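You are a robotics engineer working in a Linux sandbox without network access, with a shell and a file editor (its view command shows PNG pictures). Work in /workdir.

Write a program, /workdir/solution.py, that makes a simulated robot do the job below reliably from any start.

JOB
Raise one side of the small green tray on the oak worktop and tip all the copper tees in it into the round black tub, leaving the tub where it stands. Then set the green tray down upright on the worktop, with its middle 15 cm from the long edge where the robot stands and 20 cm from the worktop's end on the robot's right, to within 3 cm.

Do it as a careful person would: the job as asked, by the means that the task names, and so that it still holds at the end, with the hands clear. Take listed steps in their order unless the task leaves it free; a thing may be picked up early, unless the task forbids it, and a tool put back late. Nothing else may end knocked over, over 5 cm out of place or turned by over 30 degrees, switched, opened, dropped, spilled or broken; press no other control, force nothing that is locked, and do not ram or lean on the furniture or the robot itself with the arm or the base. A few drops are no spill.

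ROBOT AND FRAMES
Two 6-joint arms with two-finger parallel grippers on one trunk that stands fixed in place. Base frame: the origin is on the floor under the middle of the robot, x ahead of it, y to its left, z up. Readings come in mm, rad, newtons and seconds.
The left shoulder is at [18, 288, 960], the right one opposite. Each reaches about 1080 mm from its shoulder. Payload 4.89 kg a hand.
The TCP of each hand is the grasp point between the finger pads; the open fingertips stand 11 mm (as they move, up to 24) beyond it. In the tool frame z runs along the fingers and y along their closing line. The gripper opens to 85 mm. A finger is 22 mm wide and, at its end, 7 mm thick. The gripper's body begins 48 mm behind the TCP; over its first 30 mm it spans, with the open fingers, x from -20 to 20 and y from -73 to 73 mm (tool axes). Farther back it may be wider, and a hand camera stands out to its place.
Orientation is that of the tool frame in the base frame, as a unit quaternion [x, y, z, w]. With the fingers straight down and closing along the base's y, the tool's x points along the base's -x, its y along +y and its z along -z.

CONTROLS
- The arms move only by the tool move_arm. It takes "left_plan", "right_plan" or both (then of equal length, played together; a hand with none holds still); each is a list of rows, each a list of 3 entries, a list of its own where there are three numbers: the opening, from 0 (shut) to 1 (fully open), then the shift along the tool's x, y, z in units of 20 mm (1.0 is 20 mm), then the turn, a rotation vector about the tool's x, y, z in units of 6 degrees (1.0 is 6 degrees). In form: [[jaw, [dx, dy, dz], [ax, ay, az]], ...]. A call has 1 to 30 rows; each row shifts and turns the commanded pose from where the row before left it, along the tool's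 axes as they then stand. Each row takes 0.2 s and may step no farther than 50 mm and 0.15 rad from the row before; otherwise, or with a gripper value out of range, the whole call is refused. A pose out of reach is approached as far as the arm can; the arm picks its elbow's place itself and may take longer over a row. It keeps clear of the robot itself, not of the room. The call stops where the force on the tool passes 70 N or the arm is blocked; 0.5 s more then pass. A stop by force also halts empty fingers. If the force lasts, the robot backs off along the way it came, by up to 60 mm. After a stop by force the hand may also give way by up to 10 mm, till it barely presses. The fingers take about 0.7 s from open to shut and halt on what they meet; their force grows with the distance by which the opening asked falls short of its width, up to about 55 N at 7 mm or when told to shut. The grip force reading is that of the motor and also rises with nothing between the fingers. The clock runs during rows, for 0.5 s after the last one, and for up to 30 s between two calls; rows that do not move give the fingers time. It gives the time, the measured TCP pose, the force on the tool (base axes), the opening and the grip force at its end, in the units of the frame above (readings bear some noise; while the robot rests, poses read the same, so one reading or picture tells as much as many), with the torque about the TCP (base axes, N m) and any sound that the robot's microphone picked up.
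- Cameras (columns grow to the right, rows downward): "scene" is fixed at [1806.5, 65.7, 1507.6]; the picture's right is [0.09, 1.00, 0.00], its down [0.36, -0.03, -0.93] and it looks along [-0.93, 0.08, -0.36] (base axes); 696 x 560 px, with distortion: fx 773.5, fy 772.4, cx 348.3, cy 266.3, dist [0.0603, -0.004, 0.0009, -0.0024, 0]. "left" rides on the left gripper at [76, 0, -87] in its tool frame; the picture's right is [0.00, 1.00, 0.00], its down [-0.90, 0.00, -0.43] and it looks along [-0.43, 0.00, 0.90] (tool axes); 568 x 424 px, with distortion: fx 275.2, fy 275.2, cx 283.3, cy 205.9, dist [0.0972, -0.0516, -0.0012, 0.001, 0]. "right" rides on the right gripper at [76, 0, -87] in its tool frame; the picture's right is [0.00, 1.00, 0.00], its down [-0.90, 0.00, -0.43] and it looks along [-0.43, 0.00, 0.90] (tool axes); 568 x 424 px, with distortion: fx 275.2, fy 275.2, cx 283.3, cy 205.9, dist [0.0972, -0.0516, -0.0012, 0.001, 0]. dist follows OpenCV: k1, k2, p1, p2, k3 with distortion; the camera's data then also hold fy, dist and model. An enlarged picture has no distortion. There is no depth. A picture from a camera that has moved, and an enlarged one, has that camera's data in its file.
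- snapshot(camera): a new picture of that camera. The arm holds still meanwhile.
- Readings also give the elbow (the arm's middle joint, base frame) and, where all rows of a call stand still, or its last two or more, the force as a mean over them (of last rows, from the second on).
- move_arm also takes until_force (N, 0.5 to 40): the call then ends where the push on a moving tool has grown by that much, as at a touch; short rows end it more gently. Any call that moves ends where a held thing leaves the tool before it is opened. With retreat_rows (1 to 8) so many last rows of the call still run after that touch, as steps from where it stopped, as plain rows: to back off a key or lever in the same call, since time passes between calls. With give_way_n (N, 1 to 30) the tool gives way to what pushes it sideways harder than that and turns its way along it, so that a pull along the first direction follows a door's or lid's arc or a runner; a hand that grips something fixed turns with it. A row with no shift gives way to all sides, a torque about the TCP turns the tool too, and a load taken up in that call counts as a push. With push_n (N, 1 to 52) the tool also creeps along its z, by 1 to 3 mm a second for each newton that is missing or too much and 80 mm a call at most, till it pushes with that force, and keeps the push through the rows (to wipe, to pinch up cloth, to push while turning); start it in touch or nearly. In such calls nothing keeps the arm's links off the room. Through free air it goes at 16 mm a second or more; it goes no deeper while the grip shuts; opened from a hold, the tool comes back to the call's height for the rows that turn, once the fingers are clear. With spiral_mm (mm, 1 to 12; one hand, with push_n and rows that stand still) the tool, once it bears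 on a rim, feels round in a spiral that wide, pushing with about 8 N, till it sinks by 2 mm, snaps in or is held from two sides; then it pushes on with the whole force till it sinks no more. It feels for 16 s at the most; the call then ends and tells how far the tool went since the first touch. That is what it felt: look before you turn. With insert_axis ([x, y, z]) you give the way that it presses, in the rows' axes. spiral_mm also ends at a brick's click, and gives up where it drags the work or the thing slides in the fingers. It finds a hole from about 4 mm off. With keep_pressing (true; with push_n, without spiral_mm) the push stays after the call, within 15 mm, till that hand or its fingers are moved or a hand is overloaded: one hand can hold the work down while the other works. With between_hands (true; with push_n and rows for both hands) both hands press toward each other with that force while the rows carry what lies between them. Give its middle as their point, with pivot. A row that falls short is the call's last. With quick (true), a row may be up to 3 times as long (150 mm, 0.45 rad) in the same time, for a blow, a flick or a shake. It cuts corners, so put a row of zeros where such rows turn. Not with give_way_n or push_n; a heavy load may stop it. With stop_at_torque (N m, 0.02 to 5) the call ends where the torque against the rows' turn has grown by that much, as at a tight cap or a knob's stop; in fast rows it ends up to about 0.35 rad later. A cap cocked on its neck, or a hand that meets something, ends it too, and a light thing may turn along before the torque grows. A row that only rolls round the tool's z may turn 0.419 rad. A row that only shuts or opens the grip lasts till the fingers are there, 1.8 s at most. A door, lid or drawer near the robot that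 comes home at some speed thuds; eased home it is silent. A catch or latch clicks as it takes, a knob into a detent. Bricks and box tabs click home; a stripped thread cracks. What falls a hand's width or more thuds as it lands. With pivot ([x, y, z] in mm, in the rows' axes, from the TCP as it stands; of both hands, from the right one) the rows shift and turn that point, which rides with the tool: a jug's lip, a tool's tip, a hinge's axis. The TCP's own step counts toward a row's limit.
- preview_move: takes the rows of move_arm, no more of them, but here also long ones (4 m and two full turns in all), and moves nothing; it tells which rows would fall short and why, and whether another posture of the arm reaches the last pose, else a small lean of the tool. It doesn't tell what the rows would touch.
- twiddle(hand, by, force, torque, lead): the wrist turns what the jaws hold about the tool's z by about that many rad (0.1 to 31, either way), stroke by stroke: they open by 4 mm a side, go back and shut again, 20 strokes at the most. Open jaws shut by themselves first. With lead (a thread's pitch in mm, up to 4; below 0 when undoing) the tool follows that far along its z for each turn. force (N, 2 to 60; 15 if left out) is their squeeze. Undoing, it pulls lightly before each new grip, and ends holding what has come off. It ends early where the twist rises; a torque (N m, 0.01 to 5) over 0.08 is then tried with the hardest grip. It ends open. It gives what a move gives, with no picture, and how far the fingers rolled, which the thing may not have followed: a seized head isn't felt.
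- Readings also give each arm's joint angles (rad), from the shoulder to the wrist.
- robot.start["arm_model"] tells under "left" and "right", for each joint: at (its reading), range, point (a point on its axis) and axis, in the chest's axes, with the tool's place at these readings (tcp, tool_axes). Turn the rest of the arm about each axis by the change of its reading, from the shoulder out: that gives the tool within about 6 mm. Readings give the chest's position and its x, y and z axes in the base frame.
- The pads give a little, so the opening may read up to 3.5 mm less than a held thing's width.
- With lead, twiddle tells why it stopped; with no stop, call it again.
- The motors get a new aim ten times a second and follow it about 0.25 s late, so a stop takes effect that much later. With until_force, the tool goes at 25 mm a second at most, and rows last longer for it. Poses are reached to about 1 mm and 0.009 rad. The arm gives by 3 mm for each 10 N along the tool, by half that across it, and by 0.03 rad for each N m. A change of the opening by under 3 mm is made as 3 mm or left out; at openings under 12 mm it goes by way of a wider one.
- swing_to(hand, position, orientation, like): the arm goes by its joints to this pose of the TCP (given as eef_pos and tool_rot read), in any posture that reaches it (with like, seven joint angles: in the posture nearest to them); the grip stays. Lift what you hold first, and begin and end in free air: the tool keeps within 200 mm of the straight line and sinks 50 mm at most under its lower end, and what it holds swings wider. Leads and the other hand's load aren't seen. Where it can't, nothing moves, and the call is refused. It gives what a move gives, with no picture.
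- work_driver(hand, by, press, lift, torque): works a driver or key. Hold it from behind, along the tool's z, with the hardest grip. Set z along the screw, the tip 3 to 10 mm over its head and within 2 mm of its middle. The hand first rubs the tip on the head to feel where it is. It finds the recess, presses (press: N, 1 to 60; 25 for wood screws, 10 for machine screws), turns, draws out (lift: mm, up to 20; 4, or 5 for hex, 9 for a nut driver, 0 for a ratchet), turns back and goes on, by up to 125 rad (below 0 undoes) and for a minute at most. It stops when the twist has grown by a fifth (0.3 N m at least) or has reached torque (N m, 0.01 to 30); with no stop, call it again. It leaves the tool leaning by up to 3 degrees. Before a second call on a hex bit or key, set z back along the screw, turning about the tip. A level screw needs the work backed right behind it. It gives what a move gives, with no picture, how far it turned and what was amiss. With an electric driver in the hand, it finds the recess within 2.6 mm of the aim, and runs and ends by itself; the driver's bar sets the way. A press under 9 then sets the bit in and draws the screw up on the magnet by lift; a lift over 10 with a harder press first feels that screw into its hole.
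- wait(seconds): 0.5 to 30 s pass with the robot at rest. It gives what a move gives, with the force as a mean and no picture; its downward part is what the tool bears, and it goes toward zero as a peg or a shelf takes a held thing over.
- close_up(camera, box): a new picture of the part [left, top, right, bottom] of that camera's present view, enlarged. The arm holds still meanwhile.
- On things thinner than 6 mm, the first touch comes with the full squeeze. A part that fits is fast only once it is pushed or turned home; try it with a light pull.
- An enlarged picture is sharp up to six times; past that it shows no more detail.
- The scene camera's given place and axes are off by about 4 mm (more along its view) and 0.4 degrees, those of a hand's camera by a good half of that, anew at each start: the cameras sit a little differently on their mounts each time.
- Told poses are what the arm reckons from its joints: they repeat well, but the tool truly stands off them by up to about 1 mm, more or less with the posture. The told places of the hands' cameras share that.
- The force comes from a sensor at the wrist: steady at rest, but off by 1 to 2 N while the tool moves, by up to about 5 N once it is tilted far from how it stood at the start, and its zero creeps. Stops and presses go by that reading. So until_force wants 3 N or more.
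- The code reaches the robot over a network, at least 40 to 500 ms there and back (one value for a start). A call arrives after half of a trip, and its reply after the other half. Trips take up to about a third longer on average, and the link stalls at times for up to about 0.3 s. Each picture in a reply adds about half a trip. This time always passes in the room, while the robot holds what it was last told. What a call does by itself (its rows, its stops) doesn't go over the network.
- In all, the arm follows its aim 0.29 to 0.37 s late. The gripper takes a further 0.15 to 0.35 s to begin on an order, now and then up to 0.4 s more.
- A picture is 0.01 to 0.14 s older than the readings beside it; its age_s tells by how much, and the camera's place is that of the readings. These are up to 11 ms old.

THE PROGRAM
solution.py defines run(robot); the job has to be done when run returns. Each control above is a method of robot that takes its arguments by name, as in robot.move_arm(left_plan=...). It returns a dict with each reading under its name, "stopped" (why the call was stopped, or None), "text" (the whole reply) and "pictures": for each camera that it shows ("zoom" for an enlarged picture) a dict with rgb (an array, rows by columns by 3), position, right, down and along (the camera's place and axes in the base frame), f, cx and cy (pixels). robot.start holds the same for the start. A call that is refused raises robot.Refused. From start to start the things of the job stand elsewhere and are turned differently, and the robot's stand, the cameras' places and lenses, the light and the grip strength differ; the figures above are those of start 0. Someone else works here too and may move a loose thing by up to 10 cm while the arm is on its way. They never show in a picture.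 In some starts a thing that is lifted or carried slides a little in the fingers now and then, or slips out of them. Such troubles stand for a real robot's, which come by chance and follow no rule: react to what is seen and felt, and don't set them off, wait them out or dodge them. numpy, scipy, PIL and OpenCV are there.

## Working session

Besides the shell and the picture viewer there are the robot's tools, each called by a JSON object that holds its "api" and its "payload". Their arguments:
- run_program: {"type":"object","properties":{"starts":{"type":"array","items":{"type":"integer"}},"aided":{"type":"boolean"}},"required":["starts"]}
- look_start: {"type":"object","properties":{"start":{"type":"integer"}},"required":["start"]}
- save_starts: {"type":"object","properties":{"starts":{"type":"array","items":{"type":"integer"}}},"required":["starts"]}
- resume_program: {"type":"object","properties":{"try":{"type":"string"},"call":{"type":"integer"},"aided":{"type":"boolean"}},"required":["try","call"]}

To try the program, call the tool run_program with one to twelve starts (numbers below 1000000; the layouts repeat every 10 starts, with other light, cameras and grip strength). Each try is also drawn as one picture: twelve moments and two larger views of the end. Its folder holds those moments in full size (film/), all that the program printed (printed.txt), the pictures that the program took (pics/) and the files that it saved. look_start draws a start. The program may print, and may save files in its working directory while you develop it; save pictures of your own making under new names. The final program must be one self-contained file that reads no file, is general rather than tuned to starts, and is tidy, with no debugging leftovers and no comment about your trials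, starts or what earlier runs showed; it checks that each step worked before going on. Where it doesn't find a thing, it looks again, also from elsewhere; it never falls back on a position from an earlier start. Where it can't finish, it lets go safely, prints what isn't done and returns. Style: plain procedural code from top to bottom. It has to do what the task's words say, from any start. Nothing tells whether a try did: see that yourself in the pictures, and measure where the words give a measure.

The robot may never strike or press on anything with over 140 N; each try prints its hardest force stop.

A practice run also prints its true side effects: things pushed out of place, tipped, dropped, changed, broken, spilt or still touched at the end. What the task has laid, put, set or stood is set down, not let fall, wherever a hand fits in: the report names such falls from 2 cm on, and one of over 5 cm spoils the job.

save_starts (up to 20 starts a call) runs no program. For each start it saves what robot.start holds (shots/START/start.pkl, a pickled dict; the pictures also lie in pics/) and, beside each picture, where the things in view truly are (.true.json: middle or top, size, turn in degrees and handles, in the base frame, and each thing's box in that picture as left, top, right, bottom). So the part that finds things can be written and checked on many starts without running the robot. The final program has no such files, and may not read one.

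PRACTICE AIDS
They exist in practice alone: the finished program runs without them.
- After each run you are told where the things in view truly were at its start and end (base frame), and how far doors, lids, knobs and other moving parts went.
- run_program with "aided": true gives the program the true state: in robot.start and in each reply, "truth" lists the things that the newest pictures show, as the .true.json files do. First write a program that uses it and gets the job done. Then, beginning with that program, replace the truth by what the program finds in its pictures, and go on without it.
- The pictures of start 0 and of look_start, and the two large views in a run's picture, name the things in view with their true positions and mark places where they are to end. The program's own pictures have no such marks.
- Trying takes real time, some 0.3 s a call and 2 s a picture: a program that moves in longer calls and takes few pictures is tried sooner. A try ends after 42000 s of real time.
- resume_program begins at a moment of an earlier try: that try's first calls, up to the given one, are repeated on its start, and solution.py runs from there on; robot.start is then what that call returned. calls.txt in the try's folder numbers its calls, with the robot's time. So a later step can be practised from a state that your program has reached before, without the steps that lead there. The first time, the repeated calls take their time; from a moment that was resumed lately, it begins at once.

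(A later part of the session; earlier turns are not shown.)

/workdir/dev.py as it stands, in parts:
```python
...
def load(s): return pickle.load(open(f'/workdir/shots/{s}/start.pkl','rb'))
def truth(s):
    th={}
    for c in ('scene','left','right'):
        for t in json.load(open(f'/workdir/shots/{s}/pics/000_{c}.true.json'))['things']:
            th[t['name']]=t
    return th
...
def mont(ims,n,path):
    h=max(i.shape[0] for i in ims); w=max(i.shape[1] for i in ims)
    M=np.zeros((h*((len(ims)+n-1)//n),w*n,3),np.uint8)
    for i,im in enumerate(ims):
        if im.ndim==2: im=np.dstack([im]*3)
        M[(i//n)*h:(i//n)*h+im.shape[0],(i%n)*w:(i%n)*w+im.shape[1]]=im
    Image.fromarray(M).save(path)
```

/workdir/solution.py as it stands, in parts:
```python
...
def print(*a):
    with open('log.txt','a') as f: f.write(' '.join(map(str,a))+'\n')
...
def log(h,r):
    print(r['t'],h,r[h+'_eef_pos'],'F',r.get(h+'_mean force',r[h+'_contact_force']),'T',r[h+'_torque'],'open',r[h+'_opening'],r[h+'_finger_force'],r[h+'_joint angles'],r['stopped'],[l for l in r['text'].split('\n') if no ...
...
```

```bash
cd /workdir; mkdir -p src
cat > src/a_geom.py <<'E'
"""Tips the copper tees from the green tray into the black tub and sets the tray down at its place.

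The left hand carries the tray by one wall. The right hand watches, and makes room at the place if need be.
Lengths are in mm, angles in degrees, and poses are 4 x 4 matrices in the base frame.
The tray's frame stands in the middle of its underside, with x toward the end that is poured over.
"""
import cv2
import numpy as np
from scipy.ndimage import map_coordinates
from scipy.optimize import least_squares
from scipy.spatial.transform import Rotation

TOP = 840.0                             # height of the worktop
PLACE = (150.0, 200.0, 0.0)             # the tray's place, from the worktop's near right corner
HALF_LENGTH, HALF_WIDTH, TRAY_HEIGHT, WALL = 80.0, 65.0, 40.0, 2.5
TUB_FOOT, TUB_RIM, TUB_HEIGHT = 80.0, 93.0, 75.0
TEE_HEIGHT = 22.0
BAR_HEIGHT = 12.0                       # the try square's wooden stock
FULL_OPENING = 85.0
TCP_TO_WRIST, WRIST_LINK, WRIST_OFFSET, ARM_LENGTH = 242.0, 100.0, 134.0, 817.0

CELL = 2.0                              # the plan view of the room in front of the robot
PLAN = np.dstack(np.meshgrid(np.arange(250, 1150, CELL), np.arange(-750, 750, CELL), indexing="ij"))
DOWN = np.diag([-1.0, 1.0, -1.0, 1.0])  # fingers down, camera on the robot's side


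# ---------------------------------------------------------------- geometry

def frame(origin=(0, 0, 0), axes="z", angles=0.0):
    pose = np.eye(4)
    pose[:3, :3] = Rotation.from_euler(axes, angles, degrees=True).as_matrix()
    pose[:3, 3] = origin
    return pose


def transform(pose, points):
    """Points (n x 3) given in one pose's frame, or in each of a stack of poses, in the base frame."""
    return np.asarray(points, float) @ np.swapaxes(pose[..., :3, :3], -1, -2) + pose[..., None, :3, 3]


def raised(pose, height):
    return frame((0, 0, height)) @ pose


def heading(pose):
    return np.degrees(np.arctan2(pose[1, 0], pose[0, 0]))


def apart(pose, other):
    return np.linalg.norm(pose[:2, 3] - other[:2, 3])


def ring(radius, height, count=48):
    turn = np.linspace(0, 2 * np.pi, count, endpoint=False)
    return np.c_[radius * np.cos(turn), radius * np.sin(turn), np.full(count, height)]


def tub_points():
    return np.vstack([ring(TUB_FOOT, 0), ring(TUB_RIM, TUB_HEIGHT)])


def tray_points(heights=(0, TRAY_HEIGHT), inset=0.0):
    """The tray's rounded corners."""
    x, y = HALF_LENGTH - inset - 7, HALF_WIDTH - inset - 7
    return np.vstack([ring(7, z, 8) + (a, b, 0) for z in heights for a in (-x, x) for b in (-y, y)])


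def hand_balls(opening):
    """Balls (x, y, z, radius) in the tool frame that cover the fingers, the gripper, its camera and the wrist."""
    gap = opening / 2
    finger = [(x, gap + 3.5, z, 6.5) for x in (-6, 6) for z in (18, 9, 0, -9)]
    finger += [(x, y, z, 13) for x in (-8, 8) for y, z in ((gap + 14, -26), (0.7 * gap + 10, -46), (0.3 * gap + 12, -68))]
    finger += [(0, 0.7 * gap + 30, -45, 19), (0, 0.3 * gap + 48, -66, 18), (0, 30, -78, 20)]
    body = [(0, 0, z, 41) for z in range(-112, -280, -30)] + [(-45, 0, -95, 26), (81, 0, -98, 22)]
    return np.array(finger + [(x, -y, z, r) for x, y, z, r in finger] + body, float)


def arm_shape(job, hand, tools, opening):
    """For a stack of tool poses: the middles and radii of balls round hand and wrist, the slack that is left
    to the arm's limits (as a length), and the roll of the last joint."""
    base = job["bases"][hand]
    offset = -WRIST_OFFSET if hand == "left" else WRIST_OFFSET
    tool_x, tool_z = tools[:, :3, 0], tools[:, :3, 2]
    wrist = tools[:, :3, 3] - TCP_TO_WRIST * tool_z
    x, y = (wrist - base)[:, :2].T
    swing = np.arctan2(y, x) - np.arcsin(offset / np.maximum(np.hypot(x, y), WRIST_OFFSET))
    across = np.c_[-np.sin(swing), np.cos(swing), np.zeros(len(tools))]
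    link = np.cross(tool_z, across)
    bend = np.linalg.norm(link, axis=1) + 1e-9
    link /= bend[:, None]
    knuckle = wrist - WRIST_LINK * link
    forearm = knuckle - offset * across
    stretch = np.linalg.norm(forearm - base, axis=1)
    roll = np.degrees(np.arctan2((np.cross(tool_x, link) * tool_z).sum(1), -(link * tool_x).sum(1)))
    slack = np.min([ARM_LENGTH - 5 - stretch, stretch - 250, 200 * (bend - 0.3), 168 - abs(roll)], axis=0)
    balls = hand_balls(opening)
    joints = np.stack([wrist - 50 * link, knuckle - 20 * link, (knuckle + forearm) / 2, forearm - 0.15 * offset * across], 1)
    return np.concatenate([transform(tools, balls[:, :3]), joints], 1), np.r_[balls[:, 3], [46] * 4], slack, roll


def tool_pose(job, hand):
    pose = frame(job["readings"][hand + "_eef_pos"])
    pose[:3, :3] = Rotation.from_quat(job["readings"][hand + "_tool_rot"]).as_matrix()
    return pose


E
cat > src/b_see.py <<'E'
# ---------------------------------------------------------------- pictures

def take_picture(job, camera):
    return interpret(job, job["robot"].snapshot(camera=camera)["pictures"][camera])


def interpret(job, picture):
    """Adds masks (0 to 1) of what the pixels show, and of those that the hands do not hide."""
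    rgb = cv2.GaussianBlur(np.asarray(picture["rgb"], np.float32), (0, 0), 0.8)
    red, green, blue = cv2.split(rgb)
    hue, saturation, value = cv2.split(cv2.cvtColor(rgb, cv2.COLOR_RGB2HSV))
    hue = (hue + 120) % 360 - 120
    warmth = value * (red - blue) * (abs(hue - 35) < 15)
    oak = warmth >= np.percentile(warmth, 85)
    oak_hue, oak_saturation, oak_value = (max(float(np.median(part[oak])), 1e-3) for part in (hue, saturation, value))
    hue, saturation, value = hue - oak_hue, saturation / oak_saturation, value / oak_value
    masks = {
        "green": ((green - np.maximum(red, blue)) / (green + 15) - 0.03) / 0.12,
        "black": np.minimum((0.42 - saturation * value) / 0.2, (0.8 - value) / 0.2),
        "copper": (red > 1.1 * green + 8) & (value > 0.25),
        "bare": (abs(hue) < 12) & (saturation > 0.55) & (value > 0.25),
        "brown": (hue < -14) & (hue > -50) & (saturation > 0.4) & (value > 0.2),
        "open": unhidden(job, picture),
    }
    masks = {name: np.clip(np.float32(mask), 0, 1) for name, mask in masks.items()}
    return dict(picture, light=np.log(red + green + 20), **masks)


def unhidden(job, picture):
    height, width = picture["rgb"].shape[:2]
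    pixels = np.dstack(np.meshgrid(np.arange(1.5, width, 4), np.arange(1.5, height, 4)))
    lens = np.array([[picture["f"], 0, picture["cx"]], [0, picture.get("fy", picture["f"]), picture["cy"]], [0, 0, 1]])
    slopes = cv2.undistortPoints(pixels.reshape(-1, 1, 2), lens, np.array(picture.get("dist", np.zeros(5)), float))[:, 0]
    rays = slopes @ [picture["right"], picture["down"]] + picture["along"]
    rays /= np.linalg.norm(rays, axis=1, keepdims=True)
    hidden = np.zeros(len(rays), bool)
    for hand in ("left", "right"):
        middles, radii, _, _ = arm_shape(job, hand, tool_pose(job, hand)[None], job["readings"][hand + "_opening"])
        offsets = middles[0] - picture["position"]
        tangents = (offsets ** 2).sum(1) - (radii + 3) ** 2
        hidden |= (rays @ offsets[tangents > 0].T > np.sqrt(tangents[tangents > 0])).any(1)
    return cv2.resize(np.float32(~hidden).reshape(pixels.shape[:2]), (width, height))


def project(picture, points):
    offsets = points - picture["position"]
    depth = np.maximum(offsets @ picture["along"], 1.0)
    x, y = offsets @ picture["right"] / depth, offsets @ picture["down"] / depth
    x, y = np.array([x, y]) / np.maximum(np.hypot(x, y) / 20, 1)
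    k1, k2, p1, p2, k3 = picture.get("dist", np.zeros(5))
    r = np.minimum(x * x + y * y, 1.8)
    gain = 1 + r * (k1 + r * (k2 + r * k3))
    u = x * gain + 2 * p1 * x * y + p2 * (r + 2 * x * x)
    v = y * gain + 2 * p2 * x * y + p1 * (r + 2 * y * y)
    return np.stack([picture["cx"] + picture["f"] * u, picture["cy"] + picture.get("fy", picture["f"]) * v], -1)


def sample(image, pixels):
    return cv2.remap(image, np.float32(pixels), None, cv2.INTER_LINEAR)


def plan_view(picture, image, height=0.0):
    """An image from this picture's camera, laid out on the plane at that height over the worktop."""
    return sample(image, project(picture, np.dstack([PLAN, np.full(PLAN.shape[:2], TOP + height)])))


def silhouette(picture, points):
    mask = np.zeros(picture["rgb"].shape[:2], np.float32)
    return cv2.fillConvexPoly(mask, cv2.convexHull(np.int32(np.round(project(picture, points)))), 1)


def distance_to(mask):
    return CELL * np.minimum(cv2.distanceTransform(np.uint8(~mask), cv2.DIST_L2, 5), 1000)


# ---------------------------------------------------------------- finding things

def outline_matches(picture, colour, pose, points, reach):
    """Follows the outline that a convex thing should have and seeks the edge of its colour within reach of it.
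    Gives spots on the thing, the outline's normals there, the edge's pixels, mm per pixel, and the count in view."""
    pixels = project(picture, transform(pose, points))
    hull = cv2.convexHull(np.float32(pixels), returnPoints=False)[:, 0]
    ends = np.r_[hull, hull[0]]
    sides = np.diff(pixels[ends], axis=0)
    run = np.r_[0, np.cumsum(np.linalg.norm(np.diff(points[ends], axis=0), axis=1) + 1e-6)]
    marks = np.interp(np.linspace(0, run[-1], 120, endpoint=False), run, np.arange(len(run)))
    side, share = marks.astype(int), marks[:, None] % 1
    spots = points[ends[side]] * (1 - share) + points[ends[side + 1]] * share
    normals = sides[side, ::-1] * (1, -1) / (np.linalg.norm(sides[side], axis=1, keepdims=True) + 1e-9)
    places = transform(pose, spots)
    scale = np.linalg.norm(places - picture["position"], axis=1) / picture["f"]
    steps = np.linspace(-1, 1, 81) * (reach / scale[:, None] + 4)
    lines = project(picture, places)[:, None] + steps[..., None] * normals[:, None]
    shade, in_view = sample(picture[colour], lines), sample(picture["open"], lines) > 0.9
    balance = np.cumsum(np.where(shade > 0.5, 3, 1) * (shade - 0.5), axis=1)
    balance -= np.minimum.accumulate(balance, axis=1)
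    edge, each = balance.argmax(1), np.arange(len(spots))
    close = abs(steps - steps[each, edge, None]) < 3.5
    contrast = np.where(close, shade, 0).max(1) - np.where(close, shade, 1).min(1)
    found = (balance.max(1) > 0) & (edge < 80) & (contrast > 0.6) & (in_view | ~close).all(1)
    return spots[found], normals[found], lines[each, edge][found], scale[found], (found | in_view[:, 40]).sum()


def misfits(values, posed, pictures, matches):
    pose = posed(values)
    return np.concatenate([((project(picture, transform(pose, spots)) - edges) * normals).sum(1) * scale
                           for picture, (spots, normals, edges, scale, _) in zip(pictures, matches)])


def fit_outline(pictures, colour, points, posed, guess):
    """Varies the values of posed(values) till the thing's outline lies on the edges in the pictures.
    Gives the pose and the share of the outline in view that agrees."""
    values = guess = np.array(guess, float)
    for reach in (25, 15, 8, 5):
        matches = [outline_matches(picture, colour, posed(values), points, reach) for picture in pictures]
        values = least_squares(lambda v: np.r_[misfits(v, posed, pictures, matches), 0.1 * (v - guess)],
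                               values, loss="cauchy", f_scale=reach / 4).x
    agreeing = (abs(misfits(values, posed, pictures, matches)) < 4).sum()
    return posed(values), agreeing / max(sum(match[-1] for match in matches), 60)


def standing(values):
    return frame((values[0], values[1], TOP), "z", values[2])


def likeliest_spot(pictures, colour, points, turns):
    """Where on the worktop (x, y, turn) the colour fills the thing's shape best and ends round it."""
    height = points[:, 2].mean()
    seen = sum(plan_view(picture, picture["open"], height) for picture in pictures)
    filled = (sum(plan_view(picture, picture[colour] * picture["open"], height) for picture in pictures) / (seen + 0.3)) ** 2
    best = []
    for turn in turns:
        corners = transform(frame(angles=turn), points)[:, 1::-1] / CELL + 70
        inside = cv2.fillConvexPoly(np.zeros((141, 141), np.float32), cv2.convexHull(np.int32(np.round(corners))), 1)
        around = cv2.dilate(inside, np.ones((25, 25))) - inside
        score = cv2.filter2D(filled, -1, inside / inside.sum() - around / around.sum())
        best.append((score.max(), *PLAN.reshape(-1, 2)[score.argmax()], turn))
    return max(best)[1:]


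def find_standing(pictures, colour, points, turns):
    pose, agreement = fit_outline(pictures, colour, points, standing, likeliest_spot(pictures, colour, points, turns))
    return pose if agreement > 0.4 else None


def find_tray(pictures):
    return find_standing(pictures, "green", tray_points(), range(-180, 0, 10))


def find_tub(pictures):
    return find_standing(pictures, "black", tub_points(), [0])


def find_corner(pictures):
    """The worktop's near right corner, as a frame along its edges: two bright-sided edges meet there, and
    they lie alike in the plan views of all pictures. The last picture gives the exact place."""
    rises = []
    for picture in pictures:
        light = cv2.GaussianBlur(plan_view(picture, picture["light"]), (0, 0), 1)
        seen = cv2.erode(plan_view(picture, picture["open"]), np.ones((11, 11))) > 0.9
        rises.append(np.dstack([np.where(seen, np.roll(light, -2, axis) - np.roll(light, 2, axis), 0.03) for axis in (0, 1)]))
    edges = np.min([cv2.dilate(np.float32(np.clip(rise / 0.1, 0, 1)), np.ones((3, 3))) for rise in rises], axis=0)
    size, best = edges.shape[1::-1], []
    for turn in np.arange(-10, 10.5, 1.0):
        warp = cv2.getRotationMatrix2D((size[0] / 2, size[1] / 2), -turn, 1)
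        near, end = cv2.split(cv2.warpAffine(edges, warp, size))
        score = (cv2.blur(near, (200, 1), anchor=(0, 0)) - 0.5 * cv2.blur(near, (20, 1), anchor=(19, 0))).clip(0)
        score *= cv2.blur(end, (1, 200), anchor=(0, 0))
        _, peak, _, at = cv2.minMaxLoc(score)
        best.append((peak, *(PLAN[0, 0] + CELL * (cv2.invertAffineTransform(warp) @ (*at, 1))[::-1]), turn))
    peak, *values = max(best)
    if peak < 0.25:
        return None
    corner, along, across = standing(values), np.arange(10, 400, 4.0), np.arange(-12, 12.1, 0.5)
    shifts = []
    for axis in (0, 1):
        local = np.stack(np.meshgrid(across, along)[::1 - 2 * axis], -1)
        rise = read_plan(rises[-1][..., axis], local @ corner[:2, :2].T + corner[:2, 3])
        clear = np.ptp(rise, axis=1) > 0.08
        if clear.sum() < 20:
            return None
        shifts.append((along[clear], across[rise[clear].argmax(1)]))
    (y, x_shift), (x, y_shift) = shifts
    fit = least_squares(lambda v: np.r_[v[0] - np.radians(v[2]) * y - x_shift, v[1] + np.radians(v[2]) * x - y_shift],
                        [np.median(x_shift), np.median(y_shift), 0], loss="cauchy").x
    return corner @ frame((fit[0], fit[1], 0), "z", fit[2])


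def read_plan(image, points):
    cells = (points[..., :2] - PLAN[0, 0]) / CELL
    return map_coordinates(image, np.moveaxis(cells, -1, 0), order=1, mode="nearest")


E
cat > t_see.py <<'E'
import sys,time
from dev import load,truth,mont
exec(open('src/a_geom.py').read()+open('src/b_see.py').read())
_f=fit_outline; AG=[]
def fit_outline(*a):
    r=_f(*a); AG.append(r[1]); return r
def mkjob(st): return {'readings':st,'bases':{h:np.add(st['chest position'],st['arm_model'][h]['point'][0]) for h in ('left','right')}}
def show(p):
    m=np.dstack([p['brown'],p['green'],p['black']])*255+p['bare'][...,None]*110
    return np.uint8(np.clip(m,0,255)*(0.4+0.6*p['open'][...,None]))
if __name__=='__main__':
  for s in map(int,sys.argv[1:]):
    st=load(s); t=truth(s); job=mkjob(st); t0=time.time()
    P={c:interpret(job,st['pictures'][c]) for c in ('left','right')}
    def e(p,q,yaw=None): return 'None' if p is None else '%5.1f %5.1f'%tuple(p[:2,3]-q[:2])+('' if yaw is None else ' %4.1f'%((heading(p)-yaw+90)%180-90))
    c=np.array(t['oak worktop']['top'])-(300,600,0); L=list(P.values())
    print(s,'tray',e(find_tray(L),t['tees tray']['centre'],90),'%.2f'%AG[-1],'tub',e(find_tub(L),t['mixing tub']['centre']),'%.2f'%AG[-1],'corner',e(find_corner([P['right']]),c,0))
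E
time python3 t_see.py $(seq 0 29)
```

```text
0 tray  19.5 -12.8 -90.0 0.53 tub   0.8   1.2 0.59 corner  -2.5   1.3 -0.4
1 tray   1.9   0.4 -0.1 0.65 tub  -1.3   0.5 0.62 corner  -2.0  -0.1 -0.0
2 tray   4.1   0.7  0.3 0.61 tub   3.0  -3.2 0.82 corner -128.0 -298.1  0.0
3 tray   3.1   2.4  0.4 0.57 tub  -2.9   1.5 0.54 corner 420.7 227.9 -7.3
4 tray   1.8   5.3 -0.0 0.85 tub   1.3   1.9 0.61 corner  -0.4   2.5 -0.4
5 tray None 0.30 tub  -5.4   0.4 0.69 corner  -3.9  -0.7  0.3
6 tray  -2.4   4.2  1.2 0.60 tub   0.3   1.1 0.66 corner   2.4  -0.2  0.1
7 tray  -1.0   0.4  0.2 0.54 tub  -0.3  -1.8 0.57 corner   1.6  16.0 -0.0
8 tray   2.6  -1.0 -0.1 0.61 tub   0.1  -1.9 0.63 corner -232.8  12.9 -3.4
9 tray None 0.22 tub  -2.5   1.7 0.65 corner  -0.0   2.3 -0.0
10 tray   2.2   1.4 -0.2 0.69 tub  -3.0  -0.1 0.61 corner 468.2 290.4  4.5
11 tray   1.5   0.4 -0.1 0.76 tub  -0.5  -0.3 0.47 corner  -0.5  -2.2 -0.2
12 tray   1.9  -2.9  0.2 0.60 tub  -2.7  -1.3 0.70 corner  -0.2   2.0 -0.2
13 tray   3.8   2.3 -0.7 0.67 tub  -4.7  -0.4 0.60 corner 403.7 184.1 -7.5
14 tray   3.4   0.7 -3.0 0.62 tub   1.8  -2.3 0.63 corner   4.5   0.1  0.3
15 tray  -1.7  -3.0 -0.3 0.55 tub  -5.0  -2.3 0.66 corner  -6.0   2.0  0.0
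16 tray  19.2  12.4 89.8 0.42 tub  -5.2  -1.7 0.76 corner  -4.2   0.0 -0.1
17 tray   2.9   2.0 -1.3 0.66 tub   1.3  -0.1 0.72 corner -130.0 -298.1  0.0
18 tray  18.8  -8.8 -89.7 0.54 tub   0.3   1.4 0.61 corner   0.0   4.4  0.0
19 tray  -0.7  -2.4 -0.4 0.48 tub  -8.1  -3.3 0.58 corner  -0.6 -11.6 -0.1
20 tray  15.1 -14.8 -89.7 0.56 tub  -4.7  -1.2 0.61 corner 321.0 251.7 -7.1
21 tray  -0.4  -1.8 -2.5 0.60 tub  -0.6  -2.0 0.63 corner  -2.1  -6.5  0.3
22 tray   7.4   2.8 -0.1 0.69 tub   0.5   4.0 0.85 corner   1.8   4.0  0.1
23 tray   0.9  -1.0 -0.3 0.63 tub   0.9  -0.7 0.55 corner   1.6   0.5 -0.1
24 tray   2.8   1.0 -0.1 0.69 tub  -1.4   0.2 0.79 corner -130.1 -298.1  0.0
25 tray  21.4  11.5 89.8 0.46 tub  -1.0  -1.3 0.73 corner   0.2  -1.6 -0.3
26 tray   2.4   3.6 -1.1 0.78 tub  -0.2   4.5 0.57 corner  -4.3   4.2 -0.1
27 tray   2.8  -0.4 -0.8 0.50 tub None 0.40 corner 625.3 -18.2 -0.0
28 tray   2.2   0.1  0.1 0.52 tub  -0.4  -3.5 0.54 corner   0.2  -6.0 -0.0
29 tray   3.4   4.2  0.3 0.72 tub  -3.2   4.7 0.58 corner  -2.0  -1.4 -0.0
real	0m18.522s
user	0m21.354s
sys	0m1.621s
```

```bash
cd /workdir; python3 -c "
from t_see import *
ims=[];ms=[]
for s,c in ((9,'left'),(7,'right'),(3,'right'),(10,'right')):
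    st=load(s);p=interpret(mkjob(st),st['pictures'][c]);ims.append(p['rgb']);ms.append(show(p))
mont(ims+ms,4,'pics/a.png')"
```

```text
(no output)
```

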